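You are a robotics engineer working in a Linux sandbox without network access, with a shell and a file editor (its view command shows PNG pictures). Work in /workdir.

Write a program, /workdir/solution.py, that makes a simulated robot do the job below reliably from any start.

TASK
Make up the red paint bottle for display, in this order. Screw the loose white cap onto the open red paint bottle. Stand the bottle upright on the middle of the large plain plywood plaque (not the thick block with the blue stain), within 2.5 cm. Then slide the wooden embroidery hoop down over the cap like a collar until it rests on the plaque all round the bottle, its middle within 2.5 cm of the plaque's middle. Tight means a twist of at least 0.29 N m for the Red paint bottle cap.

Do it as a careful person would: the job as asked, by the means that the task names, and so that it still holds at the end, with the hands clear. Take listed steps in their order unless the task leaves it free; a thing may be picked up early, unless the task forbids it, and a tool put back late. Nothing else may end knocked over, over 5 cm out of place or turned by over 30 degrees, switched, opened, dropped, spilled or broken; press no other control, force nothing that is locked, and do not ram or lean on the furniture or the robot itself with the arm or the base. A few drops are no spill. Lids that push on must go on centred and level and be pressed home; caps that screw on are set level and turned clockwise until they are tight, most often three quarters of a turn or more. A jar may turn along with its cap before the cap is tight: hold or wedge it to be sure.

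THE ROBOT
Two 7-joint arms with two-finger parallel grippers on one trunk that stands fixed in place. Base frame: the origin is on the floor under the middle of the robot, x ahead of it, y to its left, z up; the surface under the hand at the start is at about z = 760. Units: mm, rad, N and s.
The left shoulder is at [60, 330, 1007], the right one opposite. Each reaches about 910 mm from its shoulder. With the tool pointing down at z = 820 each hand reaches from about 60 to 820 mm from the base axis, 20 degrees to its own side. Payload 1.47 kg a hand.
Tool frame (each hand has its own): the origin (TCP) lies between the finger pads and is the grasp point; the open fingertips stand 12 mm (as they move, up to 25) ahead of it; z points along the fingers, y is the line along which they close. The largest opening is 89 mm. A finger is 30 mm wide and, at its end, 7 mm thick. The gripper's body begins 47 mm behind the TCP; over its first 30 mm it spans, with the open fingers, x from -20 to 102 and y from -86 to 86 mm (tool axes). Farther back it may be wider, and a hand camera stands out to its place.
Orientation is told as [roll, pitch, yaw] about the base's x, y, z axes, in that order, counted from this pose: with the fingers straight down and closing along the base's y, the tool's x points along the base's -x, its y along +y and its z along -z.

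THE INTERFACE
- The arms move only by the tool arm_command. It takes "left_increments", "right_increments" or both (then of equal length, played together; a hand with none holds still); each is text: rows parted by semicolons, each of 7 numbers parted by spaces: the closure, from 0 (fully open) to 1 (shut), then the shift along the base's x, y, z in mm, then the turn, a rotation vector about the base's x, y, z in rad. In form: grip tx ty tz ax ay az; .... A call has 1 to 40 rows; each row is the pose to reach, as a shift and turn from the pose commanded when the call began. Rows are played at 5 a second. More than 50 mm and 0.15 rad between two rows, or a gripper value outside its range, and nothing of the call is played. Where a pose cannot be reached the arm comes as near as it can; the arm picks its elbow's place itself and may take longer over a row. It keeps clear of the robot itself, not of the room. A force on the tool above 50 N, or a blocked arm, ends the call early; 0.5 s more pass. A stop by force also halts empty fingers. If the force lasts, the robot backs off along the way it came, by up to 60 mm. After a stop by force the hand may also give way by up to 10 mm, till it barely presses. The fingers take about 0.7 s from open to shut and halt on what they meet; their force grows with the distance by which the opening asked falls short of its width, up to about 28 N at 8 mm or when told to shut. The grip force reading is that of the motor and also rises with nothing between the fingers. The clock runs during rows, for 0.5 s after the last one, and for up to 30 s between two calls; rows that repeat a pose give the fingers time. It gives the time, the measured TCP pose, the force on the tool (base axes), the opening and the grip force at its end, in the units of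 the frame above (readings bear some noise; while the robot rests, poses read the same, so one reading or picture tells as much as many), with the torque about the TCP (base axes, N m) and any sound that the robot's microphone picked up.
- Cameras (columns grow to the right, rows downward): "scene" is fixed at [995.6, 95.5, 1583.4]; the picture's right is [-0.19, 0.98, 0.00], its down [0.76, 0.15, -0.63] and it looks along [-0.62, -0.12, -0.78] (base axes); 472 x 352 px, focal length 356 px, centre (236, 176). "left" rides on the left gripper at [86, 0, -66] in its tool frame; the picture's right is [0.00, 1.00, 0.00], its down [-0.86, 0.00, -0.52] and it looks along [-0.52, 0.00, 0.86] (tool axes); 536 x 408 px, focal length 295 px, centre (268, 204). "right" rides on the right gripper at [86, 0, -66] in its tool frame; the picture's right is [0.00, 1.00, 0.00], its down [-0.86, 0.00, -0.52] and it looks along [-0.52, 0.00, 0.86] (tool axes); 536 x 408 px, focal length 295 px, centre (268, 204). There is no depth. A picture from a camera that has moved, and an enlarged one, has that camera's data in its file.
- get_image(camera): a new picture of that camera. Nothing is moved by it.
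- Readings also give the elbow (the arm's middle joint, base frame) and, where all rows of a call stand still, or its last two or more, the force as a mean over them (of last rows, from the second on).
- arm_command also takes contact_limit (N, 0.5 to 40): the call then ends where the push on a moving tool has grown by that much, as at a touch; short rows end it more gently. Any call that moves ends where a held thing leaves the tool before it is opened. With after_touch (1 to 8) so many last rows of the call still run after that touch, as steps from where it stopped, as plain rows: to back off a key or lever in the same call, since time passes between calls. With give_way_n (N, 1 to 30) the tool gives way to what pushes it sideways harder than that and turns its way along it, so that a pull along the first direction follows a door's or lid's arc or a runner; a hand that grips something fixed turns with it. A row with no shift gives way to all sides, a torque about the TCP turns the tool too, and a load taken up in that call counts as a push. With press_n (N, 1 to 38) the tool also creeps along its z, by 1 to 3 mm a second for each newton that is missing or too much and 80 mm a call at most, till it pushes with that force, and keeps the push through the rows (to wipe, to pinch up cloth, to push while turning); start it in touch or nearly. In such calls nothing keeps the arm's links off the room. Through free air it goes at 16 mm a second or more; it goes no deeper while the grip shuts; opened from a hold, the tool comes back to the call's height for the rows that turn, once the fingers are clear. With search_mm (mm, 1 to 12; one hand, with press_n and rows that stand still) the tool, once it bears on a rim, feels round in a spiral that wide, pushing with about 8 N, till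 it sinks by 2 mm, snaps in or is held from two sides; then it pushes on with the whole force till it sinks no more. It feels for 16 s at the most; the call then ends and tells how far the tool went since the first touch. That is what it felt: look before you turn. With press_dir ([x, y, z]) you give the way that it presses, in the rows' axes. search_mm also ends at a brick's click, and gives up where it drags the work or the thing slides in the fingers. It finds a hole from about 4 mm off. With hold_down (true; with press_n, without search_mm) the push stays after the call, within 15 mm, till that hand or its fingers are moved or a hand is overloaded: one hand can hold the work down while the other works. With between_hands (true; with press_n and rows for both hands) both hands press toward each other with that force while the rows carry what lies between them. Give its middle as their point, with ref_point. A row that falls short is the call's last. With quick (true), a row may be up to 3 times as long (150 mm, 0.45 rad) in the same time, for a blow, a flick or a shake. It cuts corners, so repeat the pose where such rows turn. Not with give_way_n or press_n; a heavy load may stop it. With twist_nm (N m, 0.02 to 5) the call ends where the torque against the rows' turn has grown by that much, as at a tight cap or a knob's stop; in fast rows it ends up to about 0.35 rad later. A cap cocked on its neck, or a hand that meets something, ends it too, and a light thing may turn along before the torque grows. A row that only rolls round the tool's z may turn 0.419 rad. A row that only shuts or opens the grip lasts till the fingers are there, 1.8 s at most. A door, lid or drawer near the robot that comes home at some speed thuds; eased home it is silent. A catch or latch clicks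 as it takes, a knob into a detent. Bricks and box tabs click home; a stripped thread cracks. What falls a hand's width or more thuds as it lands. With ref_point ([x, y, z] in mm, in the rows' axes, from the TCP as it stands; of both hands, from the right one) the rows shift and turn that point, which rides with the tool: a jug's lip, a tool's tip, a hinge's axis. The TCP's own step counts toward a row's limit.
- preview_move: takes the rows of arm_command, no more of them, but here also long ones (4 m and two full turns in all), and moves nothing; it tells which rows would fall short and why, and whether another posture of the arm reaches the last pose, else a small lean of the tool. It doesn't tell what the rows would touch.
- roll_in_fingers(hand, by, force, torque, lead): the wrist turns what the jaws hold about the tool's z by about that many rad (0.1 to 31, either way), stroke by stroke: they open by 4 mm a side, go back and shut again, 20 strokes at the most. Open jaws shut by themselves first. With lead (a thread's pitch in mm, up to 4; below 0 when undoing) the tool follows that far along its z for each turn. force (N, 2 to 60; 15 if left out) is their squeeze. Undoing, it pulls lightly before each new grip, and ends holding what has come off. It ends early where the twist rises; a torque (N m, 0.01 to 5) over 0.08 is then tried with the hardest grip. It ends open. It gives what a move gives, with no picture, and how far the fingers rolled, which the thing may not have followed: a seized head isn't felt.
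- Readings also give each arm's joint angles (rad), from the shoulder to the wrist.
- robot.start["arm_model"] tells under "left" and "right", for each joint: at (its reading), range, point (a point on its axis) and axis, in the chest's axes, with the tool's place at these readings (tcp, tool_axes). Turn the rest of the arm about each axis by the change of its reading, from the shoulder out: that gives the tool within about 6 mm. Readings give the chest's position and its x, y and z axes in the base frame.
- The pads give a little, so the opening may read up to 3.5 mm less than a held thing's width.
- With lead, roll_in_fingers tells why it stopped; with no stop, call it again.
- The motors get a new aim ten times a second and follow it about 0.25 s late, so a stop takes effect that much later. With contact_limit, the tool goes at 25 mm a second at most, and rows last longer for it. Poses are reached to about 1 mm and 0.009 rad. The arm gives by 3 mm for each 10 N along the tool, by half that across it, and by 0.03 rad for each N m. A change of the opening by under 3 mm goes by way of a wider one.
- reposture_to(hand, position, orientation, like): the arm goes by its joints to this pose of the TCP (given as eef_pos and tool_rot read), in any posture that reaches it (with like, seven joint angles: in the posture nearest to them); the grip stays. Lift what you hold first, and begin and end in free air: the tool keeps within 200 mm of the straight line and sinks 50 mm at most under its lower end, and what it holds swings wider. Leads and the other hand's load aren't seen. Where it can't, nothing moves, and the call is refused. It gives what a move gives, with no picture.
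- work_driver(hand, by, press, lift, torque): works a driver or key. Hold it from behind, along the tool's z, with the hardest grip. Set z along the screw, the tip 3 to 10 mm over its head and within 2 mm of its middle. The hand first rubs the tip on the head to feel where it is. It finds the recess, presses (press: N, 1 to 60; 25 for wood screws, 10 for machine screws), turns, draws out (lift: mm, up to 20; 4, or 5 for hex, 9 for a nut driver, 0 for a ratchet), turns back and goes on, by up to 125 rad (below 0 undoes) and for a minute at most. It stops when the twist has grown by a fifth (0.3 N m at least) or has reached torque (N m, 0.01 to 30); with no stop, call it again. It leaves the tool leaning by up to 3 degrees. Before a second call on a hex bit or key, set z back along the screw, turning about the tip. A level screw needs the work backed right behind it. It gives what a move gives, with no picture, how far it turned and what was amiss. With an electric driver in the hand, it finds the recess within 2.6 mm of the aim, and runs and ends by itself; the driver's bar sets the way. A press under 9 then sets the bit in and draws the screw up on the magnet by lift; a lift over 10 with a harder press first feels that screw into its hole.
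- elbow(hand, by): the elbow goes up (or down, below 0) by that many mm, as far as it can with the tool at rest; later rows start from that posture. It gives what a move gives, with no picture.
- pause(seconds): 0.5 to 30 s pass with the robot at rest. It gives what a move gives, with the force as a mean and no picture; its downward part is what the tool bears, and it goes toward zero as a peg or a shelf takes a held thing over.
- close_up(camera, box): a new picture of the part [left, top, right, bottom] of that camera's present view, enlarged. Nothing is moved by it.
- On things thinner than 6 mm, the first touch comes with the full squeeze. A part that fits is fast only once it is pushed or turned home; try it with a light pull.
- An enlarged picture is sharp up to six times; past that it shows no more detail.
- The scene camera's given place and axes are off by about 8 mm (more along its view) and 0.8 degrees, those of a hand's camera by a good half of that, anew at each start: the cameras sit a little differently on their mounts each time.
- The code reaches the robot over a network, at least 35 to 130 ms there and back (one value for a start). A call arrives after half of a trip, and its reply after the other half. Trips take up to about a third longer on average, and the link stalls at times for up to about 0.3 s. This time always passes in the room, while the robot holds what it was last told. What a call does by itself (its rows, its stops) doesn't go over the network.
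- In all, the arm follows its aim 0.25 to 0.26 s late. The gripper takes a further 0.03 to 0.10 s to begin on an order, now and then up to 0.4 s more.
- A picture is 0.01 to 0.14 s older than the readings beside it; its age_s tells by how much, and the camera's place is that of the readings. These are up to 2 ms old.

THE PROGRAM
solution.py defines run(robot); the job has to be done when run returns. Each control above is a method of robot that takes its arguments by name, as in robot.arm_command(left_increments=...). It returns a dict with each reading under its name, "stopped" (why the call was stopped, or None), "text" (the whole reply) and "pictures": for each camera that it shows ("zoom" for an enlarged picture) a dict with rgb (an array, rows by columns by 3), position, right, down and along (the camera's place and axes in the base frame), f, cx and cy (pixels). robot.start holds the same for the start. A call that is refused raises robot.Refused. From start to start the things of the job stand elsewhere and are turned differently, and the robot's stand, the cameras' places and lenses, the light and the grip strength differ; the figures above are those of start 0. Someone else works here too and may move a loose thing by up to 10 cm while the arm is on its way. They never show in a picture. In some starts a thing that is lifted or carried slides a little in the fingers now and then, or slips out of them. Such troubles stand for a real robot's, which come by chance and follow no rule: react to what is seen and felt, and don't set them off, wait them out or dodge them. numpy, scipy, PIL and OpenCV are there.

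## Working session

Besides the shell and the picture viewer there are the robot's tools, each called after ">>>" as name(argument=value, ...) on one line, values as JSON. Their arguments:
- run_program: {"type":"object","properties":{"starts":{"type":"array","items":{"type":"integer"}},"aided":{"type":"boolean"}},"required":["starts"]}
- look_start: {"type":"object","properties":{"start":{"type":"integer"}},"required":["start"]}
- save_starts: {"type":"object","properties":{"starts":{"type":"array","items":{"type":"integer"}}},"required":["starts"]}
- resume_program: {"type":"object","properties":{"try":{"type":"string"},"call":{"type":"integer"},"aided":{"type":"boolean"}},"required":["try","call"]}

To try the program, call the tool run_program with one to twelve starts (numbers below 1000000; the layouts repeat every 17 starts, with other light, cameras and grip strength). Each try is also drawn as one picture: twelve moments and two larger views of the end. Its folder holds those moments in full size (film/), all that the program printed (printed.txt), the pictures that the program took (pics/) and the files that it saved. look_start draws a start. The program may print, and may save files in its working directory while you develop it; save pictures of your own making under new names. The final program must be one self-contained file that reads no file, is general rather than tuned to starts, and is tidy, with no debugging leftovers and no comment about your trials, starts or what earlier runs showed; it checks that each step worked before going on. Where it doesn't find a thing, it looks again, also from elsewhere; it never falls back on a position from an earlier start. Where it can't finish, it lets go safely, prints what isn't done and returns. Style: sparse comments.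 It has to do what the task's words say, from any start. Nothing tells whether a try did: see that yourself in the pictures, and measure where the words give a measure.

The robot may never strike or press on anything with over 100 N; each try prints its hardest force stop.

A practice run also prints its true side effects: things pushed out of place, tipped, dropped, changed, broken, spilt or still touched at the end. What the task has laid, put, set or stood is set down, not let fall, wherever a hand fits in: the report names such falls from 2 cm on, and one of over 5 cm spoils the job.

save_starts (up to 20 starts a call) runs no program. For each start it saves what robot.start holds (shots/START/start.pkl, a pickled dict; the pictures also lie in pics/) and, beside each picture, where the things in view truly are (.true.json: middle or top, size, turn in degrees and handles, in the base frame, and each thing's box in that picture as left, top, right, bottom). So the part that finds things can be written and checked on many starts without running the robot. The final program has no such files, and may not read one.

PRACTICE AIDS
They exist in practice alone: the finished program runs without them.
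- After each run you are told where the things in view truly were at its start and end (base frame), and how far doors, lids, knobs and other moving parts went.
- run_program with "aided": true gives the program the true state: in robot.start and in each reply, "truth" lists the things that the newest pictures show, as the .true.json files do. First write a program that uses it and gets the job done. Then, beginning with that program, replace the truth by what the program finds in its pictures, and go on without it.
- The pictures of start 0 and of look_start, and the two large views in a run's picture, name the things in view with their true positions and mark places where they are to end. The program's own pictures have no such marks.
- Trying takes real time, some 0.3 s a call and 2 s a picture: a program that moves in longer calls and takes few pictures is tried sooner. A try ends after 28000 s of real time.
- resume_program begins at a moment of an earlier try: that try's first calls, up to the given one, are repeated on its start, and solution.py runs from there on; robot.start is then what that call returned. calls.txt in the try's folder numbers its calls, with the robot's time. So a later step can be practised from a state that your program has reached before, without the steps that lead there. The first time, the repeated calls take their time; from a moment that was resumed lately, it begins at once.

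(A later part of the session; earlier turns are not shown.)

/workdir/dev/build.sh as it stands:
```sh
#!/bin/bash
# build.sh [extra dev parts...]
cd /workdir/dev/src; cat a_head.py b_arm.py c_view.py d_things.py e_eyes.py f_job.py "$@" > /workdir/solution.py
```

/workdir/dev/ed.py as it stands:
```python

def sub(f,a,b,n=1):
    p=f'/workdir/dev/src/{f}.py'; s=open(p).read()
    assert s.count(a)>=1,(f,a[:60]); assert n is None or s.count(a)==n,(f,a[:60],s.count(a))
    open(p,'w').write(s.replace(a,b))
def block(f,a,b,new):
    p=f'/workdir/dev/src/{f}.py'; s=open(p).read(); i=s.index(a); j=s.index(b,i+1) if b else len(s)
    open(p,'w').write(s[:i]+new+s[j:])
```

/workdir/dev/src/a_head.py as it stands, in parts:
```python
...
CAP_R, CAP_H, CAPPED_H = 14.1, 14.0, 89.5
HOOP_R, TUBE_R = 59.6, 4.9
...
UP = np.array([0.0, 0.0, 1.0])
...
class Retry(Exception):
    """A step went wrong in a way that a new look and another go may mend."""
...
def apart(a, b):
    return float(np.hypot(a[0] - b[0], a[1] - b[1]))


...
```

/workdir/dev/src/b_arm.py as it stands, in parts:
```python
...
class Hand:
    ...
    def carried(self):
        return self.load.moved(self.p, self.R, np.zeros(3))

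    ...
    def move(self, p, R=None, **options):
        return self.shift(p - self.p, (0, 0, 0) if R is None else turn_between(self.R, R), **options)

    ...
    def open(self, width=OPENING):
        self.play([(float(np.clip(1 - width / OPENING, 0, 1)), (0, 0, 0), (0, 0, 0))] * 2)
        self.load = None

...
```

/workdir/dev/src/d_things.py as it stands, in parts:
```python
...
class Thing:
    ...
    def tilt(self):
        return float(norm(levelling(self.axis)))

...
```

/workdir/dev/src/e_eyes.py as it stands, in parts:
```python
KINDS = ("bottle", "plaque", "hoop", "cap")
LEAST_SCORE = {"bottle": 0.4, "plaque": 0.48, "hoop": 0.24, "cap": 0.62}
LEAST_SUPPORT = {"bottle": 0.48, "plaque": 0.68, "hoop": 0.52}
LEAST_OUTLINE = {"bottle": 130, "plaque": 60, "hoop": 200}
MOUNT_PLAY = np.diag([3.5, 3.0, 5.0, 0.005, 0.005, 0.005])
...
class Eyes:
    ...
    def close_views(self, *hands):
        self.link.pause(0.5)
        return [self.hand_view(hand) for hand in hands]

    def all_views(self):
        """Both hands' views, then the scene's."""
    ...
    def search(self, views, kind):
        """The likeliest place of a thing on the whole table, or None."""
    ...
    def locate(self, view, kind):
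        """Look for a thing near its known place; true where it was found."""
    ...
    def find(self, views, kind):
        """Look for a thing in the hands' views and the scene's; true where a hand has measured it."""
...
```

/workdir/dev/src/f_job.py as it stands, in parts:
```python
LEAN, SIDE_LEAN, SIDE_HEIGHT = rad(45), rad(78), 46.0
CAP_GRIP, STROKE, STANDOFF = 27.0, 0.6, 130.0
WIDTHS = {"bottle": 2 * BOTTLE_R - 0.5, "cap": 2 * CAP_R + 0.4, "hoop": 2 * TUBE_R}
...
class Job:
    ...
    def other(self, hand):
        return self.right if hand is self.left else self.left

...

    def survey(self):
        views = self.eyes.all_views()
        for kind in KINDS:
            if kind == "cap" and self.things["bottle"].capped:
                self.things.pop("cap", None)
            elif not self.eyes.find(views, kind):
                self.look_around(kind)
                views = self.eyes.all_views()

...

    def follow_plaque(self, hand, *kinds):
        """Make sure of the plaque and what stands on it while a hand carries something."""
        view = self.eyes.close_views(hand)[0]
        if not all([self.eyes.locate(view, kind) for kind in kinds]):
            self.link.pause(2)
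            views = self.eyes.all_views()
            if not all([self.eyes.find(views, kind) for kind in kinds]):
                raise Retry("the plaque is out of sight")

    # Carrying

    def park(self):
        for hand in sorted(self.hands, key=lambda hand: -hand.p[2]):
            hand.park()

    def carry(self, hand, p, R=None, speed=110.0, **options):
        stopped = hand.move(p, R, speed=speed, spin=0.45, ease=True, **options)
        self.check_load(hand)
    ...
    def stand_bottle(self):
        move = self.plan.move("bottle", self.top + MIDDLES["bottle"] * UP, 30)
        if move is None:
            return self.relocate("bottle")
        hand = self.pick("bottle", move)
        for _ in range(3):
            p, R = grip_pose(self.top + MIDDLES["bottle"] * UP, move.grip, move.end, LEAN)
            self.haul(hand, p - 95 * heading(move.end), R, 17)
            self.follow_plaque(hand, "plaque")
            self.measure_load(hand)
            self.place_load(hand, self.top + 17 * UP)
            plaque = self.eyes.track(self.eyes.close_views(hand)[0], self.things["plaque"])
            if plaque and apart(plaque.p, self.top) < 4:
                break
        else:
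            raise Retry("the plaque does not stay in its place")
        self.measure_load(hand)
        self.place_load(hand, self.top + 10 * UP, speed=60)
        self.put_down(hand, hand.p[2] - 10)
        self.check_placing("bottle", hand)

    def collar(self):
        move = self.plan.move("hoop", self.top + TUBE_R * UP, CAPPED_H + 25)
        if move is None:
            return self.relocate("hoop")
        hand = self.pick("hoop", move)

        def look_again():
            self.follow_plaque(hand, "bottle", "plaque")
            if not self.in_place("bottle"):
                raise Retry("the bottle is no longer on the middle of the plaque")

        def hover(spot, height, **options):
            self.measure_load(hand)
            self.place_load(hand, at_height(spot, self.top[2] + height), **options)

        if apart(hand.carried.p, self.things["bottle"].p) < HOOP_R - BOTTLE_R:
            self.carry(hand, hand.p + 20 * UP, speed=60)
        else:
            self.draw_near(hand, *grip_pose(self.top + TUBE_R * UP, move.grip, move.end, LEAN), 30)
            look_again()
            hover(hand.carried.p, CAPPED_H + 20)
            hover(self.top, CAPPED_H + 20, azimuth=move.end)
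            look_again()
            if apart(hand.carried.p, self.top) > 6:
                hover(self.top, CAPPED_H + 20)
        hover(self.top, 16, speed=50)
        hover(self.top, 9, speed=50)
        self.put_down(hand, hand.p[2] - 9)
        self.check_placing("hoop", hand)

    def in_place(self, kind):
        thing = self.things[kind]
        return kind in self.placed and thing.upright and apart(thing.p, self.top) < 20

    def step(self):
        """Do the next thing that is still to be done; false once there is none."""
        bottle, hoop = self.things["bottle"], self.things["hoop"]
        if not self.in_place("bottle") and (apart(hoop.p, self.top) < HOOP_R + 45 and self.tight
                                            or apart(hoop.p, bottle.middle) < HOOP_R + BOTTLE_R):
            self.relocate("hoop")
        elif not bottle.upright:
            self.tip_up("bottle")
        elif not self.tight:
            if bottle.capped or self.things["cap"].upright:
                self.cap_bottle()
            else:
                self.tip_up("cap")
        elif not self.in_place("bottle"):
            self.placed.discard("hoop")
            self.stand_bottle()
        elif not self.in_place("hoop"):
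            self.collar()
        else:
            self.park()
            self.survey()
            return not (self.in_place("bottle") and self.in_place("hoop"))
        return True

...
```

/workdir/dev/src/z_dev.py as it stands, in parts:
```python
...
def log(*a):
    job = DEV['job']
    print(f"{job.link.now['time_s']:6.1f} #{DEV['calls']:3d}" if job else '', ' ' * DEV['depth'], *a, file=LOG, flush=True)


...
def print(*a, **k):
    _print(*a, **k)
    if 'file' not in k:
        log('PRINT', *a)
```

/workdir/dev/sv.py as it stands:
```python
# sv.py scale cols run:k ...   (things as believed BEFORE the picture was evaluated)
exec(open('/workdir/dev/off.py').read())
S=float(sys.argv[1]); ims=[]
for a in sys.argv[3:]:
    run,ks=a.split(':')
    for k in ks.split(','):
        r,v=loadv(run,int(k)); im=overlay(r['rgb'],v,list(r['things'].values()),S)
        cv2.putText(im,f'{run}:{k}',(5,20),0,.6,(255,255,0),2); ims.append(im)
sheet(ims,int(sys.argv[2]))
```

```bash
cd /workdir && cat > dev/lg.sh <<'EOF'
#!/bin/bash
# lg.sh run before after : context round troubles
for d in runs/$1*; do echo "== $d"; grep -B${2:-8} -A${3:-0} "PRINT Trouble\|PRINT Stopped" $d/log.txt | cut -c1-175; done
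EOF
chmod +x dev/lg.sh; dev/lg.sh 010 12 0
```

```text
== runs/010_start1
 209.9 #128    locate = False (v21r,<bottle+ [ 711.9 -116.2  811. ] tilt0 yaw0 ERR[-0.1 -0.2 -1. ] T0>)
 209.9 #128       fit (v21r) [-1.3  2.3  0. ] [0.  0.  0.3] sup 1.00 len 102
 209.9 #128    locate = True (v21r,<plaque [ 711.4 -114.8  764.5] tilt0 yaw5 ERR[-0.6  1.2  0.5] T0>)
 214.0 #133       fit (v22l) [0. 0. 0.] [0. 0. 0.] sup 0.00 len 0
 214.0 #133    locate = False (v22l,<bottle+ [ 711.9 -116.2  811. ] tilt0 yaw0 ERR[-0.1 -0.2 -1. ] T0>)
 214.0 #133    search = <bottle+ [ 705.8 -130.3  802. ] tilt0 yaw0 ERR[ -6.2 -14.3 -10. ] T0> bottle
 214.0 #133       fit (v23r) [0. 0. 0.] [0. 0. 0.] sup 0.00 len 0
 214.0 #133    locate = False (v23r,<bottle+ [ 705.8 -130.3  802. ] tilt0 yaw0 ERR[ -6.2 -14.3 -10. ] T0>)
 214.0 #133       fit (v22l) [0. 0. 0.] [0. 0. 0.] sup 0.00 len 0
 214.0 #133    locate = False (v22l,<bottle+ [ 705.8 -130.3  802. ] tilt0 yaw0 ERR[ -6.2 -14.3 -10. ] T0>)
 214.0 #133       fit (v23r) [-0. -0.  0.] [0. 0. 0.] sup 1.00 len 102
 214.0 #133    locate = True (v23r,<plaque [ 711.4 -114.8  764.5] tilt0 yaw5 ERR[-0.6  1.2  0.5] T0>)
 214.0 #133  PRINT Trouble: the plaque is out of sight.
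== runs/010_start2
 173.7 #104       fit (v18r) [0.  0.9 0. ] [0.  0.  0.1] sup 1.00 len 302
 173.7 #104    locate = True (v18r,<plaque [ 823.  -103.9  764.5] tilt0 yaw44 ERR[-0.   1.1  0.5] T0>)
 173.7 #104   check_placing = None ([-0.4 -0.9  0. ],{'bottle'})
 173.7 #104  collar
 173.7 #104   move = Move(1.58 right tilt45 [-12.1  59.6  21.5] 37->17) hoop
 173.7 #104   pick hoop Move(1.58 right tilt45 [-12.1  59.6  21.5] 37->17)
 182.3 #109    confirm hoop right 30
 183.4 #111        fit (v19r) [ 0.8 -0.4  0. ] [0. 0. 0.] sup 0.95 len 781
 183.4 #111     locate = True (v19r,<hoop [609.6  79.  764.9] tilt0 yaw85 ERR[-0.1  1.  -0.1] T0 dyaw1>)
 184.9 #112    confirm hoop right 10
 186.0 #114        fit (v20r) [-12.8 -10.3   0. ] [0. 0. 0.] sup 0.02 len 644
 186.0 #114     locate = False (v20r,<hoop [609.6  79.  764.9] tilt0 yaw85 ERR[-69.9 -54.   -0.1] T0 dyaw5>)
 186.0 #114  PRINT Trouble: the hoop is not where it was.
--
 197.6 #124  collar
 197.6 #124   move = Move(1.85 right tilt45 [-12.1 -59.6  21.5] 17->17) hoop
 197.6 #124   pick hoop Move(1.85 right tilt45 [-12.1 -59.6  21.5] 17->17)
 206.9 #127    confirm hoop right 30
 208.0 #129        fit (v23r) [0.6 2.4 0. ] [0. 0. 0.] sup 0.97 len 787
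 208.0 #129     locate = True (v23r,<hoop [679.9 133.1 764.9] tilt0 yaw80 ERR[ 0.5  0.1 -0.1] T0 dyaw0>)
 209.8 #130    confirm hoop right 10
 210.9 #132        fit (v24r) [-0.  -0.3  0. ] [0. 0. 0.] sup 0.94 len 674
 210.9 #132     locate = True (v24r,<hoop [679.9 132.8 764.9] tilt0 yaw83 ERR[ 0.4 -0.2 -0.1] T0 dyaw2>)
 216.6 #136      ! arm_command right stopped in row 10 (right hand): the force on the tool changed by as much as [691.7  73.  788.4] [-0.4 -0.9  0.8] []
 218.8 #138    shut = True (10.20,[691.1  72.3 789. ])
 218.8 #138   draw_near right [ 832.7 -159.9  797.6] M 30
 220.0 #139  PRINT Trouble: the hoop slipped out of the fingers.
== runs/010_start3
 207.6 #136    locate = True (v25r,<plaque [745.4   0.6 764.5] tilt0 yaw16 ERR[ 0.4 -0.4  0.5] T0>)
 207.6 #136   check_placing = None ([-1.6 -0.8  0. ],{'bottle'})
 207.6 #136  collar
 207.6 #136   move = Move(2.13 right tilt45 [-12.1 -59.6  21.5] 142->26) hoop
 207.6 #136   pick hoop Move(2.13 right tilt45 [-12.1 -59.6  21.5] 142->26)
 219.2 #141    confirm hoop right 30
 220.2 #143        fit (v26r) [0.5 2.8 0. ] [0. 0. 0.] sup 0.94 len 758
 220.2 #143     locate = True (v26r,<hoop [315.4 156.  764.9] tilt0 yaw-60 ERR[-0.1  0.5 -0.1] T0 dyaw-2>)
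 221.6 #144    confirm hoop right 10
 222.7 #146        fit (v27r) [-4.4 -9.3  0. ] [0. 0. 0.] sup 0.01 len 629
 222.7 #146        fit (v27r) [ 0.1 -0.3  0. ] [0. 0. 0.] sup 0.93 len 515
 222.7 #146     locate = True (v27r,<hoop [354.3 112.7 764.9] tilt0 yaw0 ERR[-0.1  0.1 -0.1] T0 dyaw59>)
 222.7 #146  PRINT Trouble: the hoop is not as it was.
--
 264.9 #182    locate = True (v35r,<plaque [745.4   0.7 764.5] tilt0 yaw16 ERR[ 0.4 -0.3  0.5] T0>)
 268.9 #187       fit (v37r) [ 1.4 -0.9  0. ] [0. 0. 0.] sup 0.94 len 128
 268.9 #187       fit (v37r) [-0.2 -0.9  0. ] [0. 0. 0.] sup 0.94 len 128
 268.9 #187    locate = False (v37r,<bottle+ [743.5   0.4 811. ] tilt0 yaw0 ERR[-0.5  0.4 -1. ] T0>)
 268.9 #187    search = <bottle+ [930.5 -93.9 779. ] tilt90 yaw-165 ERR[186.5 -93.9 -33. ] T0> bottle
 268.9 #187       fit (v37r) [ 0.5 -0.5  0. ] [ 0.   0.  -1.2] sup 0.40 len 278
 268.9 #187       fit (v37r) [ 0.5 -0.5  0. ] [ 0.   0.  -1.2] sup 0.40 len 278
 268.9 #187    locate = False (v37r,<bottle+ [930.5 -93.9 779. ] tilt90 yaw-165 ERR[186.5 -93.9 -33. ] T0>)
 268.9 #187       fit (v36l) [3.  0.3 0. ] [0.  0.  2.4] sup 0.50 len 292
 268.9 #187    locate = True (v36l,<bottle+ [933.5 -93.6 779. ] tilt90 yaw-163 ERR[189.5 -93.6 -33. ] T0>)
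 268.9 #187       fit (v36l) [ 4.6 -1.8  0. ] [0.  0.  0.1] sup 0.98 len 348
 268.9 #187    locate = True (v36l,<plaque [750.   -1.2 764.5] tilt0 yaw16 ERR[ 5.  -2.2  0.5] T0>)
 268.9 #187  PRINT Trouble: the bottle is no longer on the middle of the plaque.
== runs/010_start5
```

```bash
cd /workdir && python dev/sv.py 0.95 3 010_start1:20,21,22 010_start3:34,35,36 010_start2:21,22,25; sed -n '/collar/,$p' runs/010_start5/log.txt | cut -c1-170; sed -n '/collar/,$p' runs/010_start1/log.txt | cut -c1-170 | head -24
```

```text
 177.3 #109  collar
 177.3 #109   move = Move(1.64 right tilt45 [-12.1 -59.6  21.5] 50->21) hoop
 177.3 #109   pick hoop Move(1.64 right tilt45 [-12.1 -59.6  21.5] 50->21)
 187.5 #114    confirm hoop right 30
 188.6 #116        fit (v19r) [0.8 1.5 0. ] [0. 0. 0.] sup 0.95 len 772
 188.6 #116     locate = True (v19r,<hoop [555.2 253.5 764.9] tilt0 yaw20 ERR[ 1.   0.5 -0.1] T0 dyaw0>)
 189.9 #117    confirm hoop right 10
 191.1 #119        fit (v20r) [-0.4 -0.1  0. ] [0. 0. 0.] sup 0.92 len 638
 191.1 #119     locate = True (v20r,<hoop [554.8 253.4 764.9] tilt0 yaw23 ERR[ 0.6  0.4 -0.1] T0 dyaw2>)
 196.0 #122      ! arm_command right stopped in row 9 (right hand): the force on the tool changed by as much as  [596.5 209.5 788.2] [ 0.  -0.2  1. ] []
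 197.9 #124    shut = True (10.10,[596.5 209.6 789.4])
 197.9 #124   draw_near right [ 774.2 -125.8  797.6] M 30
 202.6 #126   follow_plaque right bottle plaque
 203.7 #128       fit (v21r) [ 0.5 -0.2  0. ] [0. 0. 0.] sup 0.95 len 127
 203.7 #128       fit (v21r) [ 6.3 -9.2  0. ] [0. 0. 0.] sup 0.95 len 127
 203.7 #128    locate = False (v21r,<bottle+ [758.5 -67.8 811. ] tilt0 yaw0 ERR[-0.5  0.2 -1. ] T0>)
 203.7 #128       fit (v21r) [-0.2 -0.1  0. ] [0. 0. 0.] sup 1.00 len 264
 203.7 #128    locate = True (v21r,<plaque [759.2 -67.8 764.5] tilt0 yaw80 ERR[0.2 0.2 0.5] T0>)
 207.9 #133       fit (v22l) [-1.8  2.9  0. ] [0. 0. 0.] sup 0.75 len 194
 207.9 #133    locate = True (v22l,<bottle+ [756.7 -64.9 811. ] tilt0 yaw0 ERR[-2.3  3.1 -1. ] T0>)
 207.9 #133       fit (v23r) [ 0. -0.  0.] [0. 0. 0.] sup 0.99 len 264
 207.9 #133    locate = True (v23r,<plaque [759.3 -67.8 764.5] tilt0 yaw80 ERR[0.3 0.2 0.5] T0>)
 209.5 #135      fit (v24r) [-0.8 -0.5 -0.2] [-0.6 -0.2  0. ] sup 0.90 len 479
 209.5 #135   held = True <hoop [669.1  72.1 795.3] tilt1 yaw6 ERR[ 0.1  0.4 -0.7] T1 dyaw1>
 209.5 #135   place_load right [669.9  72.8 878.5]
 212.8 #138      fit (v25r) [-0.1 -0.   0. ] [-0. -0. -0.] sup 0.89 len 479
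 212.8 #138   held = True <hoop [668.8  74.7 883.5] tilt1 yaw6 ERR[-0.2  1.  -1.5] T1 dyaw1>
 212.8 #138   place_load right [759.3 -67.8 878.5]
 216.0 #139   follow_plaque right bottle plaque
 217.1 #141       fit (v26r) [ 3.3 -3.7  0. ] [0. 0. 0.] sup 0.92 len 161
 217.1 #141    locate = True (v26r,<bottle+ [759.9 -68.6 811. ] tilt0 yaw0 ERR[ 0.9 -0.6 -1. ] T0>)
 217.1 #141       fit (v26r) [ 1.8 -0.5  0. ] [ 0.   0.  -0.1] sup 1.00 len 177
 217.1 #141    locate = True (v26r,<plaque [761.1 -68.3 764.5] tilt0 yaw80 ERR[ 2.1 -0.3  0.5] T0>)
 218.3 #143      fit (v27r) [-0.2 -0.1  0.2] [-0.1 -0.2  0. ] sup 0.89 len 472
 218.3 #143   held = True <hoop [759.3 -69.8 883.4] tilt1 yaw-7 ERR[ 0.2  0.8 -0.6] T0 dyaw1>
 218.3 #143   place_load right [761.1 -68.3 785. ]
 223.2 #146      fit (v28r) [-1.3 -0.5 -4. ] [-5.1 -2.1  0. ] sup 0.85 len 374
 223.2 #146   held = True <hoop [760.8 -69.  780. ] tilt6 yaw-7 ERR[ 0.8 -0.4 -2. ] T8 dyaw0>
 223.2 #146   place_load right [761.1 -68.3 778. ]
 224.4 #147   put_down right 801.80
 226.5 #148      ! arm_command right stopped in row 8 (right hand): the force on the tool changed by as much as  [ 779.  -127.6  798.7] [-0.4 -0.7  1.6] []
 234.0 #155       fit (v29r) [0.4 0.3 0.1] [-0.6 -1.   0. ] sup 0.87 len 690
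 234.0 #155    locate = True (v29r,<hoop [761.8 -68.1 774. ] tilt1 yaw-7 ERR[0.8 0.6 0. ] T0 dyaw-0>)
 234.0 #155       fit (v29r) [-0.5  0.9  0. ] [0.  0.  0.2] sup 0.98 len 144
 234.0 #155    locate = True (v29r,<plaque [760.6 -67.4 764.5] tilt0 yaw80 ERR[1.6 0.6 0.5] T0>)
 234.0 #155   check_placing = None ([ 1.3 -0.7  0.1],{'hoop', 'bottle'})
 237.9 #157  survey
 239.0 #161      fit (v31r) [3.4 6.1 0. ] [0. 0. 0.] sup 0.88 len 267
 239.0 #161   locate = True (v31r,<bottle+ [763.4 -62.6 811. ] tilt0 yaw0 ERR[ 4.4  5.4 -1. ] T0>)
 239.0 #161      fit (v31r) [0. 0. 0.] [0. 0. 0.] sup 0.00 len 0
 239.0 #161   locate = False (v31r,<plaque [760.6 -67.4 764.5] tilt0 yaw80 ERR[1.6 0.6 0.5] T0>)
 239.0 #161   search = None plaque
 239.0 #161   look_around plaque
 245.3 #166       fit (v33r) [ 0.2 -0.   0. ] [0.  0.  0.7] sup 1.00 len 83
 245.3 #166    locate = True (v33r,<plaque [760.8 -67.4 764.5] tilt0 yaw81 ERR[1.8 0.6 0.5] T0>)
 249.9 #171      fit (v35r) [3.5 3.5 0.7] [ 0.7 -0.   0. ] sup 0.70 len 724
 249.9 #171   locate = True (v35r,<hoop [765.3 -64.5 774.7] tilt1 yaw-5 ERR[4.3 4.1 0.7] T0 dyaw2>)
 249.9 #171  PRINT The bottle is capped, stands on the plaque and wears the hoop.
 183.8 #110  collar
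 183.8 #110   move = Move(1.56 right tilt45 [-12.1 -59.6  21.5] 47->18) hoop
 183.8 #110   pick hoop Move(1.56 right tilt45 [-12.1 -59.6  21.5] 47->18)
 194.3 #115    confirm hoop right 30
 195.4 #117        fit (v19r) [ 2.  -0.6  0. ] [0. 0. 0.] sup 0.98 len 795
 195.4 #117     locate = True (v19r,<hoop [608.9 256.2 764.9] tilt0 yaw-85 ERR[-0.9  0.2 -0.1] T0 dyaw1>)
 196.9 #118    confirm hoop right 10
 197.9 #120        fit (v20r) [1.2 0.1 0. ] [0. 0. 0.] sup 0.91 len 655
 197.9 #120     locate = True (v20r,<hoop [610.1 256.3 764.9] tilt0 yaw-88 ERR[ 0.3  0.3 -0.1] T0 dyaw-2>)
 202.1 #122      ! arm_command right stopped in row 10 (right hand): the force on the tool changed by as much as [649.9 211.3 788.2] [ 0.4 -0.4 -0.1] []
 204.2 #124    shut = True (10.20,[650.1 209.8 789.1])
 204.2 #124   draw_near right [ 724.8 -175.8  797.6] M 30
 208.8 #126   follow_plaque right bottle plaque
 209.9 #128       fit (v21r) [-0.1  0.9  0. ] [0. 0. 0.] sup 1.00 len 25
 209.9 #128    locate = False (v21r,<bottle+ [ 711.9 -116.2  811. ] tilt0 yaw0 ERR[-0.1 -0.2 -1. ] T0>)
 209.9 #128       fit (v21r) [-1.3  2.3  0. ] [0.  0.  0.3] sup 1.00 len 102
 209.9 #128    locate = True (v21r,<plaque [ 711.4 -114.8  764.5] tilt0 yaw5 ERR[-0.6  1.2  0.5] T0>)
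 214.0 #133       fit (v22l) [0. 0. 0.] [0. 0. 0.] sup 0.00 len 0
 214.0 #133    locate = False (v22l,<bottle+ [ 711.9 -116.2  811. ] tilt0 yaw0 ERR[-0.1 -0.2 -1. ] T0>)
 214.0 #133    search = <bottle+ [ 705.8 -130.3  802. ] tilt0 yaw0 ERR[ -6.2 -14.3 -10. ] T0> bottle
 214.0 #133       fit (v23r) [0. 0. 0.] [0. 0. 0.] sup 0.00 len 0
 214.0 #133    locate = False (v23r,<bottle+ [ 705.8 -130.3  802. ] tilt0 yaw0 ERR[ -6.2 -14.3 -10. ] T0>)
 214.0 #133       fit (v22l) [0. 0. 0.] [0. 0. 0.] sup 0.00 len 0
 214.0 #133    locate = False (v22l,<bottle+ [ 705.8 -130.3  802. ] tilt0 yaw0 ERR[ -6.2 -14.3 -10. ] T0>)
```

View /workdir/dev/m.png

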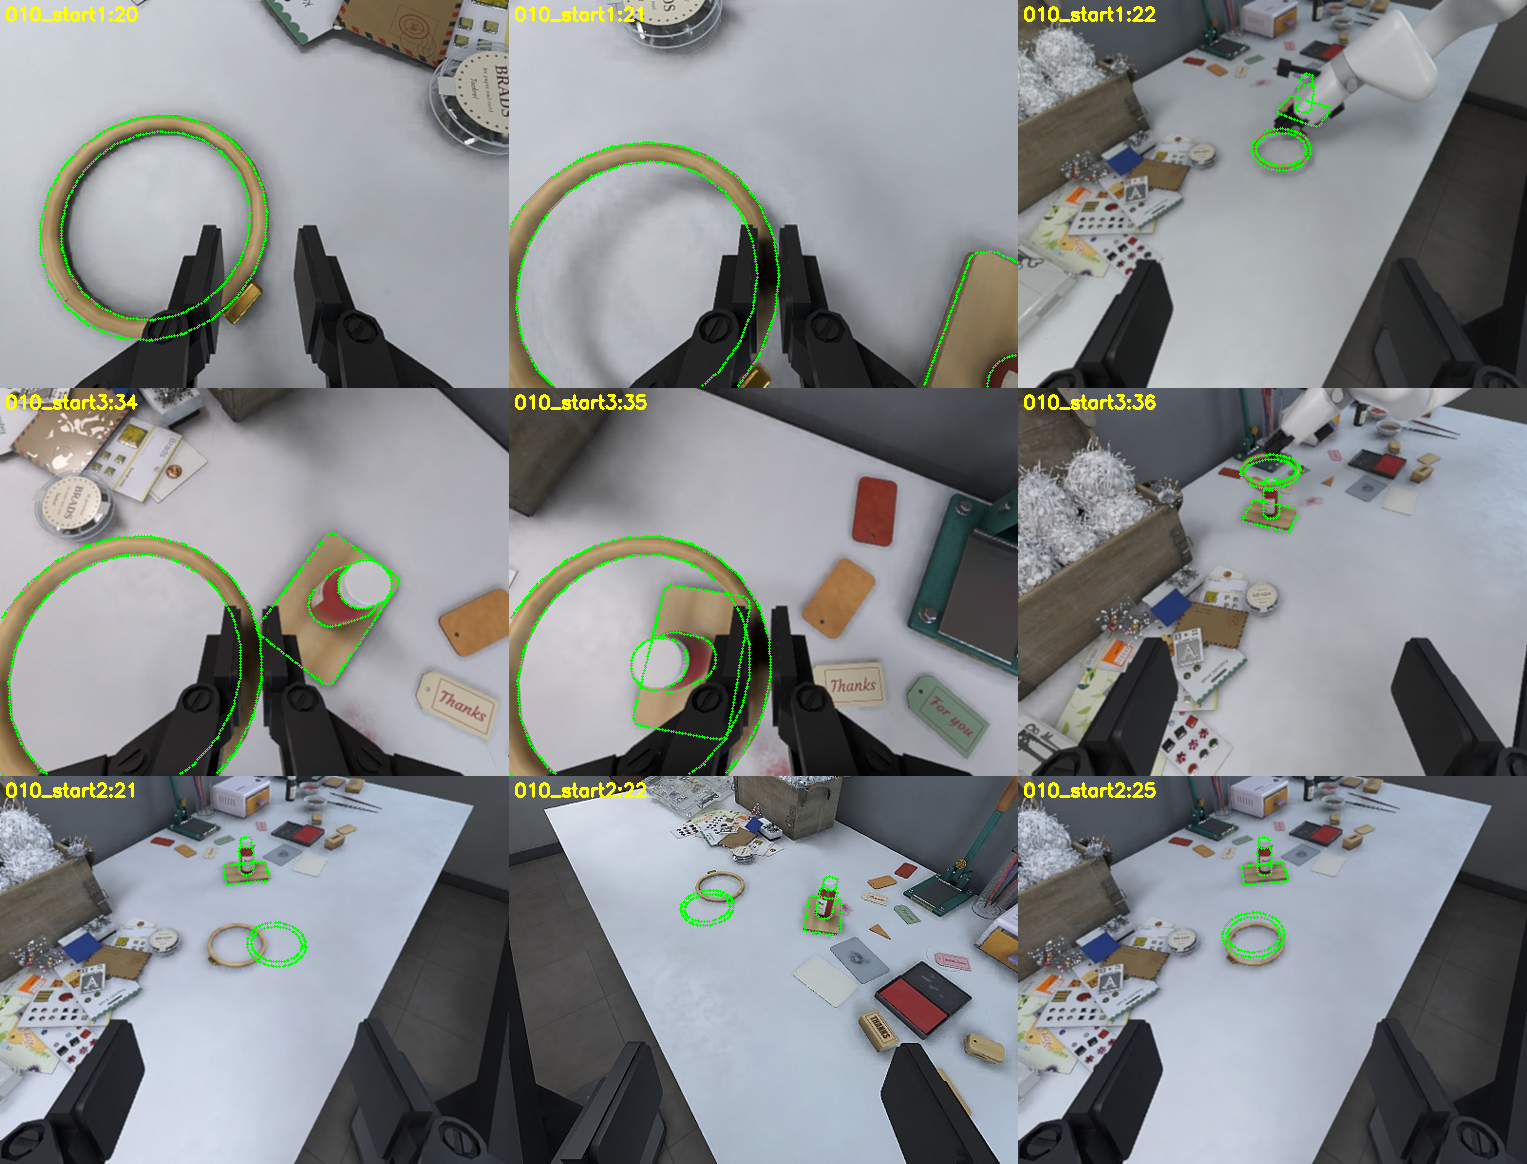

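```bash
cd /workdir && python - <<'EOF'
exec(open('dev/ed.py').read())
sub('e_eyes','LEAST_SUPPORT = {"bottle": 0.48,','LEAST_SUPPORT = {"bottle": 0.56,')
sub('e_eyes','LEAST_OUTLINE = {"bottle": 130,','LEAST_OUTLINE = {"bottle": 85,')
sub('f_job','''    def survey(self):
        views = self.eyes.all_views()
        for kind in KINDS:''','''    def survey(self, kinds=KINDS):
        views = self.eyes.all_views()
        for kind in kinds:''')
block('f_job','    def follow_plaque(self','    # Carrying','''    def follow_plaque(self, hand):
        """Make sure of the plaque while a hand carries something; gives the views that it took."""
        views = self.eyes.close_views(hand)
        if not self.eyes.locate(views[0], "plaque"):
            views = self.eyes.all_views()
            if not self.eyes.find(views, "plaque"):
                raise Retry("the plaque is out of sight")
        return views[:2]

''')
sub('f_job','self.follow_plaque(hand, "plaque")','self.follow_plaque(hand)')
block('f_job','        def look_again():','        def hover(','')
block('f_job','''            look_again()
            hover(hand.carried.p''','        hover(self.top, 16','''            hover(hand.carried.p, CROSSING)
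            hover(self.top, CROSSING, azimuth=move.end)
            self.follow_plaque(hand)
            if apart(hand.carried.p, self.top) > 6:
                hover(self.top, CROSSING)
            views = self.eyes.close_views(hand, self.other(hand))
            if not (any(self.eyes.locate(view, "bottle") for view in views) and self.in_place("bottle")):
                raise Retry("the bottle is no longer on the middle of the plaque")
''')
block('f_job','    def follow_plaque(self','    # Carrying','''    def follow_plaque(self, hand):
        """Make sure of the plaque while a hand carries something."""
        if not (self.eyes.locate(self.eyes.close_views(hand)[0], "plaque")
                or self.eyes.find(self.eyes.all_views(), "plaque")):
            raise Retry("the plaque is out of sight")

''')
sub('f_job','CAP_GRIP, STROKE, STANDOFF = 27.0, 0.6, 130.0','CAP_GRIP, STROKE, STANDOFF, CROSSING = 27.0, 0.6, 130.0, CAPPED_H + 26')
sub('f_job','self.top + TUBE_R * UP, CAPPED_H + 25)','self.top + TUBE_R * UP, CROSSING)')
sub('f_job','''            self.survey()
            return not (self.in_place("bottle") and self.in_place("hoop"))
        return True''','''            self.survey(("bottle", "hoop"))
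            if not (self.in_place("bottle") and self.in_place("hoop")):
                raise Retry("the display has shifted")
            return False
        return True''')
EOF
cat > dev/st.py <<'EOF'
# statistics of locate results: st.py runprefix...
import re,sys,glob,collections,numpy as np
S=collections.defaultdict(list)
for a in sys.argv[1:]:
  for f in sorted(glob.glob(f'/workdir/runs/{a}*/log.txt')):
    L=open(f).read().split('\n')
    for p,l in zip(L,L[1:]):
        m=re.search(r'sup (\S+) len (\S+)',p); k=re.search(r'(locate|held|cap_on_neck) = (True|False|).*?<(\w+\+?) .*?tilt(\d+).*ERR\[(.*?)\] T(\d+)',l)
        if m and k:
            e=np.array(k[5].split(),float); S[k[1],k[3],k[2]].append((float(m[1]),float(m[2]),np.hypot(*e[:2]),e[2],int(k[4])-int(k[6]),f.split('/')[-2]+l[:11]))
for key,v in sorted(S.items()):
    a=np.array([x[:5] for x in v]); print(key,len(v),'sup min/med %.2f %.2f'%(a[:,0].min(),np.median(a[:,0])),'len %d'%a[:,1].min(),'err med/max %.1f %.1f'%(np.median(a[:,2]),a[:,2].max()),'z %.1f..%.1f'%(a[:,3].min(),a[:,3].max()),'dtilt %d..%d'%(a[:,4].min(),a[:,4].max()))
    for x in v:
        if key[2]!='False' and (x[0]<.62 or x[2]>8) or key[2]=='False' and x[2]<6 and x[1]>0: print('      ',x[5],'sup %.2f len %d err %.1f'%x[:3])
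EOF
python dev/st.py 009 010; dev/build.sh z_dev.py
```

```text
('cap_on_neck', 'cap', '') 4 sup min/med 0.85 0.88 len 168 err med/max 0.5 0.6 z -0.3..0.3 dtilt 0..3
('held', 'bottle+', 'True') 8 sup min/med 0.76 0.83 len 121 err med/max 0.8 1.1 z -2.2..-0.6 dtilt -1..0
('held', 'cap', 'True') 4 sup min/med 0.59 0.69 len 189 err med/max 0.8 1.7 z -1.0..0.2 dtilt 0..8
       010_start3  82.0 # 70 sup 0.59 len 190 err 1.7
('held', 'hoop', 'True') 18 sup min/med 0.78 0.88 len 347 err med/max 1.0 1.6 z -2.6..1.3 dtilt -2..3
('locate', 'bottle', 'False') 2 sup min/med 0.81 0.84 len 23 err med/max 4.3 4.3 z -1.0..-1.0 dtilt 0..0
       010_start3   1.1 #  4 sup 0.81 len 126 err 4.3
       010_start3   1.1 #  4 sup 0.88 len 23 err 4.3
('locate', 'bottle', 'True') 23 sup min/med 0.67 0.87 len 142 err med/max 1.2 3.0 z -1.0..-1.0 dtilt 0..0
('locate', 'bottle+', 'False') 10 sup min/med 0.00 0.56 len 0 err med/max 3.0 211.4 z -33.0..-1.0 dtilt 0..90
       010_start1 209.9 #128 sup 1.00 len 25 err 0.2
       010_start3 264.9 #182 sup 0.92 len 128 err 0.6
       010_start3 268.9 #187 sup 0.94 len 128 err 0.6
       010_start3 329.2 #224 sup 0.66 len 114 err 5.3
       010_start5 203.7 #128 sup 0.95 len 127 err 0.5
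('locate', 'bottle+', 'True') 31 sup min/med 0.50 0.88 len 131 err med/max 1.0 211.4 z -33.0..-1.0 dtilt 0..90
       010_start1 296.6 #196 sup 0.79 len 260 err 8.5
       010_start3 268.9 #187 sup 0.50 len 292 err 211.4
('locate', 'hoop', 'False') 2 sup min/med 0.02 0.03 len 644 err med/max 88.3 88.3 z -0.1..-0.1 dtilt 0..0
('locate', 'hoop', 'True') 34 sup min/med 0.55 0.94 len 515 err med/max 1.0 25.6 z -1.6..31.2 dtilt 0..1
       010_start2 231.4 #149 sup 0.55 len 810 err 25.6
('locate', 'plaque', 'False') 4 sup min/med 0.00 0.00 len 0 err med/max 1.5 1.7 z 0.5..0.5 dtilt 0..0
       010_start2 292.4 #196 sup 1.00 len 53 err 1.6
('locate', 'plaque', 'True') 40 sup min/med 0.81 1.00 len 83 err med/max 1.3 7.7 z 0.5..0.5 dtilt 0..0
```

>>> run_program(starts=[7,9,11,14,15,16], aided=true)

```text
start 7: the program ran to its end; ended at 300 s after 210 calls; force stops 0; side effects: none; picture: runs/011_start7/film.png
truly, at the start (base frame, mm): red paint bottle middle [291.0, 7.0, 803.0], turned 170.0 degrees; plywood plaque middle [721.0, 22.0, 764.0], turned 175.0 degrees; embroidery hoop middle [381.0, 175.0, 765.0], turned -102.0 degrees; Red paint bottle cap middle [370.0, -150.0, 767.0], turned -90.0 degrees; brad middle [585.0, 209.0, 768.0], turned -116.0 degrees; brad middle [583.0, 219.0, 768.0], turned -72.0 degrees; brad tin lid middle [606.0, 222.0, 777.0], turned -138.0 degrees; brad middle [600.0, 199.0, 768.0], turned 75.0 degrees; cream mount board middle [500.0, -250.0, 761.0], turned -81.0 degrees; round brad tin middle [606.0, 222.0, 769.0], turned -138.0 degrees; brad middle [614.0, 199.0, 768.0], turned -69.0 degrees; grey mount board middle [595.0, -250.0, 761.0], turned -97.0 degrees; rubber stamp middle [490.0, -385.0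, 774.0], turned -104.0 degrees; airmail envelope pack middle [648.0, 315.0, 768.0], turned -156.0 degrees; green brad card middle [676.0, 257.0, 763.0], turned -151.0 degrees; metal letter card middle [647.0, 372.0, 774.0], turned -131.0 degrees
truly, at the end (base frame, mm): red paint bottle middle [721.0, 22.0, 812.0], turned -127.0 degrees; plywood plaque middle [721.0, 22.0, 764.0], turned 175.0 degrees; embroidery hoop middle [720.0, 21.0, 774.0], turned 151.0 degrees; rubber stamp middle [490.0, -385.0, 774.0], turned -104.0 degrees; plywood tag middle [500.0, -510.0, 762.0], turned -109.0 degrees; flower brad card middle [600.0, 469.0, 764.0], turned -90.0 degrees; small plywood blank middle [610.0, -504.0, 778.0], turned -65.0 degrees; ink pad middle [620.0, -385.0, 768.0], turned -90.0 degrees; small plywood blank middle [612.0, -502.0, 770.0], turned -57.0 degrees; small plywood blank middle [609.0, -503.0, 766.0], turned -55.0 degrees; cream mount board middle [500.0, -250.0, 761.0], turned -81.0 degrees; metal letter card middle [647.0, 372.0, 774.0], turned -131.0 degrees; striped brad card middle [633.0, 430.0, 766.0], turned 127.0 degrees; keepsake brad card middle [648.0, 365.0, 768.0], turned 80.0 degrees; airmail envelope pack middle [648.0, 315.0, 768.0], turned -156.0 degrees; heart key charm middle [669.0, 570.0, 791.0], turned -76.0 degrees
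truly, parts that move: charm organiser right clip turns from 0 (shut) to 100 (open) degrees: -0 at the start, -0 to -0 on the way, -0 at the end; charm organiser lid turns from 0 (shut) to 165 (open) degrees: -0 at the start, -0 to -0 on the way, -0 at the end; right chest buckle turns from 170 (shut) to 0 (open) degrees: 22 at the start, 22 to 22 on the way, 22 at the end; right chest handle turns from -50 (shut) to 78 (open) degrees: 70 at the start, 70 to 70 on the way, 70 at the end
Trouble: the hoop is not where it was.
The bottle is capped, stands on the plaque and wears the hoop.

start 9: the program ran to its end; ended at 267 s after 184 calls; force stops 0; side effects: none; picture: runs/011_start9/film.png
truly, at the start (base frame, mm): red paint bottle middle [575.0, 99.0, 803.0], turned -28.0 degrees; plywood plaque middle [808.0, -61.0, 764.0], turned -113.0 degrees; embroidery hoop middle [556.0, 252.0, 765.0], turned -19.0 degrees; Red paint bottle cap middle [620.0, -100.0, 767.0], turned -90.0 degrees; cream mount board middle [750.0, -200.0, 761.0], turned -81.0 degrees
truly, at the end (base frame, mm): red paint bottle middle [808.0, -59.0, 812.0], turned -53.0 degrees; plywood plaque middle [808.0, -61.0, 764.0], turned -113.0 degrees; embroidery hoop middle [811.0, -57.0, 774.0], turned -24.0 degrees
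Trouble: the hoop slipped out of the fingers.
The bottle is capped, stands on the plaque and wears the hoop.

start 11: the program ran to its end; ended at 614 s after 467 calls; force stops 0; side effects: none; picture: runs/011_start11/film.png
truly, at the start (base frame, mm): red paint bottle middle [464.0, -23.0, 803.0], turned -13.0 degrees; plywood plaque middle [721.0, 14.0, 764.0], turned 1.0 degrees; embroidery hoop middle [409.0, 143.0, 765.0], turned 90.0 degrees; Red paint bottle cap middle [420.0, -100.0, 767.0], turned -90.0 degrees; cream mount board middle [550.0, -200.0, 761.0], turned -81.0 degrees; brad middle [650.0, 249.0, 768.0], turned 75.0 degrees; rubber stamp middle [540.0, -335.0, 774.0], turned -104.0 degrees; brad tin lid middle [656.0, 272.0, 777.0], turned -138.0 degrees; grey mount board middle [645.0, -200.0, 761.0], turned -97.0 degrees; round brad tin middle [656.0, 272.0, 769.0], turned -138.0 degrees; brad middle [664.0, 249.0, 768.0], turned -69.0 degrees; ink pad middle [670.0, -335.0, 768.0], turned -90.0 degrees; airmail envelope pack middle [698.0, 365.0, 768.0], turned -156.0 degrees; leather offcut middle [751.0, -171.0, 761.0], turned -70.0 degrees; green brad card middle [726.0, 307.0, 763.0], turned -151.0 degrees; single brad card middle [753.0, 268.0, 762.0], turned -81.0 degrees
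truly, at the end (base frame, mm): red paint bottle middle [500.0, -2.0, 803.0], turned -23.0 degrees; plywood plaque middle [721.0, 14.0, 764.0], turned 1.0 degrees; embroidery hoop middle [409.0, 143.0, 765.0], turned 90.0 degrees; rubber stamp middle [540.0, -335.0, 774.0], turned -104.0 degrees; plywood tag middle [550.0, -460.0, 762.0], turned -109.0 degrees; small plywood blank middle [660.0, -454.0, 778.0], turned -65.0 degrees; small plywood blank middle [662.0, -452.0, 770.0], turned -57.0 degrees; flower brad card middle [650.0, 519.0, 764.0], turned -90.0 degrees; ink pad middle [670.0, -335.0, 768.0], turned -90.0 degrees; charm organiser right clip middle [605.0, 641.0, 788.0], turned to -0.0 degrees (shut 0.0, open 100.0); metal letter card middle [697.0, 422.0, 774.0], turned -131.0 degrees; brad tin lid middle [656.0, 272.0, 777.0], turned -138.0 degrees; cream mount board middle [550.0, -200.0, 761.0], turned -81.0 degrees; striped brad card middle [683.0, 480.0, 766.0], turned 127.0 degrees; keepsake brad card middle [698.0, 415.0, 768.0], turned 80.0 degrees; airmail envelope pack middle [698.0, 365.0, 768.0], turned -156.0 degrees
truly, parts that move: charm organiser right clip turns from 0 (shut) to 100 (open) degrees: -0 at the start, -0 to -0 on the way, -0 at the end
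Trouble: the cap slipped out of the fingers.
Trouble: the bottle is not as it was.
Trouble: the bottle is not as it was.
Trouble: the bottle did not stay where it was put.
Trouble: the bottle is not as it was.
Trouble: the bottle is not as it was.
Trouble: the bottle is not as it was.
Trouble: the bottle is not as it was.
Trouble: the bottle is not as it was.
Trouble: the bottle is not as it was.
Trouble: the bottle is not as it was.
Trouble: the bottle is not as it was.
Trouble: the bottle is not as it was.
Trouble: the bottle is not as it was.
Trouble: the bottle is not as it was.
Trouble: the bottle is not as it was.
Trouble: the bottle is not as it was.
Trouble: the bottle is not as it was.
Trouble: the bottle is not as it was.
Trouble: the bottle is not as it was.
Trouble: the bottle is not as it was.
Trouble: the bottle is not as it was.
Trouble: the bottle is not as it was.
Trouble: the bottle is not as it was.
Trouble: the bottle is not as it was.
Trouble: the bottle is not as it was.
Trouble: the bottle is not as it was.
Trouble: the bottle is not as it was.
Trouble: the bottle is not as it was.
Trouble: the bottle is not as it was.
Stopped because too many goes have failed. Not done: screwing on the cap, standing the bottle on the plaque, laying the hoop round it.

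start 14: the program ran to its end; ended at 24 s after 9 calls; force stops 0; side effects: none; picture: runs/011_start14/film.png
truly, at the start (base frame, mm): red paint bottle middle [303.0, -54.0, 803.0], turned 125.0 degrees; plywood plaque middle [707.0, -39.0, 764.0], turned -140.0 degrees; embroidery hoop middle [353.0, 271.0, 765.0], turned 111.0 degrees; cream mount board middle [500.0, -350.0, 761.0], turned -81.0 degrees; grey mount board middle [595.0, -350.0, 761.0], turned -97.0 degrees; Red paint bottle cap middle [370.0, -250.0, 767.0], turned -90.0 degrees; rubber stamp middle [490.0, -485.0, 774.0], turned -104.0 degrees; leather offcut middle [701.0, -321.0, 761.0], turned -70.0 degrees; ink pad middle [620.0, -485.0, 768.0], turned -90.0 degrees; mount board gift tag middle [780.0, -230.0, 761.0], turned -62.0 degrees; mount board gift tag middle [795.0, -315.0, 761.0], turned -107.0 degrees; mount board gift tag middle [750.0, -465.0, 761.0], turned -50.0 degrees; small plywood blank middle [610.0, -604.0, 778.0], turned -65.0 degrees; small plywood blank middle [609.0, -605.0, 774.0], turned -71.0 degrees; small plywood blank middle [612.0, -602.0, 770.0], turned -57.0 degrees; plywood tag middle [500.0, -610.0, 762.0], turned -109.0 degrees
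truly, at the end (base frame, mm): red paint bottle middle [303.0, -54.0, 803.0], turned 125.0 degrees; plywood plaque middle [707.0, -39.0, 764.0], turned -140.0 degrees; embroidery hoop middle [353.0, 271.0, 765.0], turned 111.0 degrees; rubber stamp middle [490.0, -485.0, 774.0], turned -104.0 degrees; charm organiser right clip middle [555.0, 491.0, 788.0], turned to -0.0 degrees (shut 0.0, open 100.0); cream mount board middle [500.0, -350.0, 761.0], turned -81.0 degrees; charm organiser lid middle [631.0, 585.0, 827.0], turned to -0.0 degrees (shut 0.0, open 165.0); flower brad card middle [600.0, 369.0, 764.0], turned -90.0 degrees; small key charm middle [583.0, 556.0, 778.0], turned -176.0 degrees; tower charm middle [600.0, 557.0, 785.0], turned -13.0 degrees; small key charm middle [591.0, 559.0, 781.0], turned -169.0 degrees; ink pad middle [620.0, -485.0, 768.0], turned -90.0 degrees; Red paint bottle cap middle [370.0, -250.0, 767.0], turned -90.0 degrees; small key charm middle [615.0, 553.0, 789.0], turned -54.0 degrees; charm organiser left clip middle [528.0, 648.0, 801.0], turned to -0.0 degrees (shut 0.0, open 100.0); grey mount board middle [595.0, -350.0, 761.0], turned -97.0 degrees
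truly, parts that move: charm organiser right clip turns from 0 (shut) to 100 (open) degrees: -0 at the start, -0 to -0 on the way, -0 at the end; charm organiser lid turns from 0 (shut) to 165 (open) degrees: -0 at the start, -0 to -0 on the way, -0 at the end; charm organiser left clip turns from 0 (shut) to 100 (open) degrees: -0 at the start, -0 to -0 on the way, -0 at the end
Stopped because no hand can bring the cap within easy reach. Not done: screwing on the cap, standing the bottle on the plaque, laying the hoop round it.

start 15: the program ran to its end; ended at 249 s after 154 calls; force stops 0; side effects: none; picture: runs/011_start15/film.png
truly, at the start (base frame, mm): red paint bottle middle [415.0, 49.0, 803.0], turned -170.0 degrees; plywood plaque middle [754.0, 60.0, 764.0], turned 20.0 degrees; embroidery hoop middle [442.0, 253.0, 765.0], turned -107.0 degrees; Red paint bottle cap middle [570.0, -100.0, 767.0], turned -90.0 degrees
truly, at the end (base frame, mm): red paint bottle middle [753.0, 61.0, 812.0], turned 102.0 degrees; plywood plaque middle [754.0, 60.0, 764.0], turned 20.0 degrees; embroidery hoop middle [756.0, 62.0, 774.0], turned -61.0 degrees; rubber stamp middle [690.0, -335.0, 774.0], turned -104.0 degrees; plywood tag middle [700.0, -460.0, 762.0], turned -109.0 degrees
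truly, parts that move: right chest buckle turns from 170 (shut) to 0 (open) degrees: 22 at the start, 22 to 22 on the way, 22 at the end; right chest handle turns from -50 (shut) to 78 (open) degrees: 70 at the start, 70 to 70 on the way, 70 at the end
The bottle is capped, stands on the plaque and wears the hoop.

start 16: the program ran to its end; ended at 302 s after 202 calls; force stops 0; side effects: none; picture: runs/011_start16/film.png
truly, at the start (base frame, mm): red paint bottle middle [354.0, 66.0, 803.0], turned -61.0 degrees; plywood plaque middle [859.0, 53.0, 764.0], turned 0.0 degrees; embroidery hoop middle [493.0, 309.0, 765.0], turned -58.0 degrees; Red paint bottle cap middle [520.0, -150.0, 767.0], turned -90.0 degrees
truly, at the end (base frame, mm): red paint bottle middle [859.0, 53.0, 812.0], turned -2.0 degrees; plywood plaque middle [859.0, 53.0, 764.0], turned 0.0 degrees; embroidery hoop middle [858.0, 55.0, 774.0], turned 10.0 degrees; rubber stamp middle [640.0, -385.0, 774.0], turned -104.0 degrees; plywood tag middle [650.0, -510.0, 762.0], turned -109.0 degrees; cream mount board middle [650.0, -250.0, 761.0], turned -81.0 degrees; charm organiser right clip middle [705.0, 591.0, 788.0], turned to -0.0 degrees (shut 0.0, open 100.0)
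truly, parts that move: charm organiser right clip turns from 0 (shut) to 100 (open) degrees: -0 at the start, -0 to -0 on the way, -0 at the end; right chest handle turns from -50 (shut) to 78 (open) degrees: 70 at the start, 70 to 70 on the way, 70 at the end; right chest buckle turns from 170 (shut) to 0 (open) degrees: 22 at the start, 22 to 22 on the way, 22 at the end; charm organiser lid turns from 0 (shut) to 165 (open) degrees: -0 at the start, -0 to -0 on the way, -0 at the end
Trouble: the hoop slipped out of the fingers.
The bottle is capped, stands on the plaque and wears the hoop.
```

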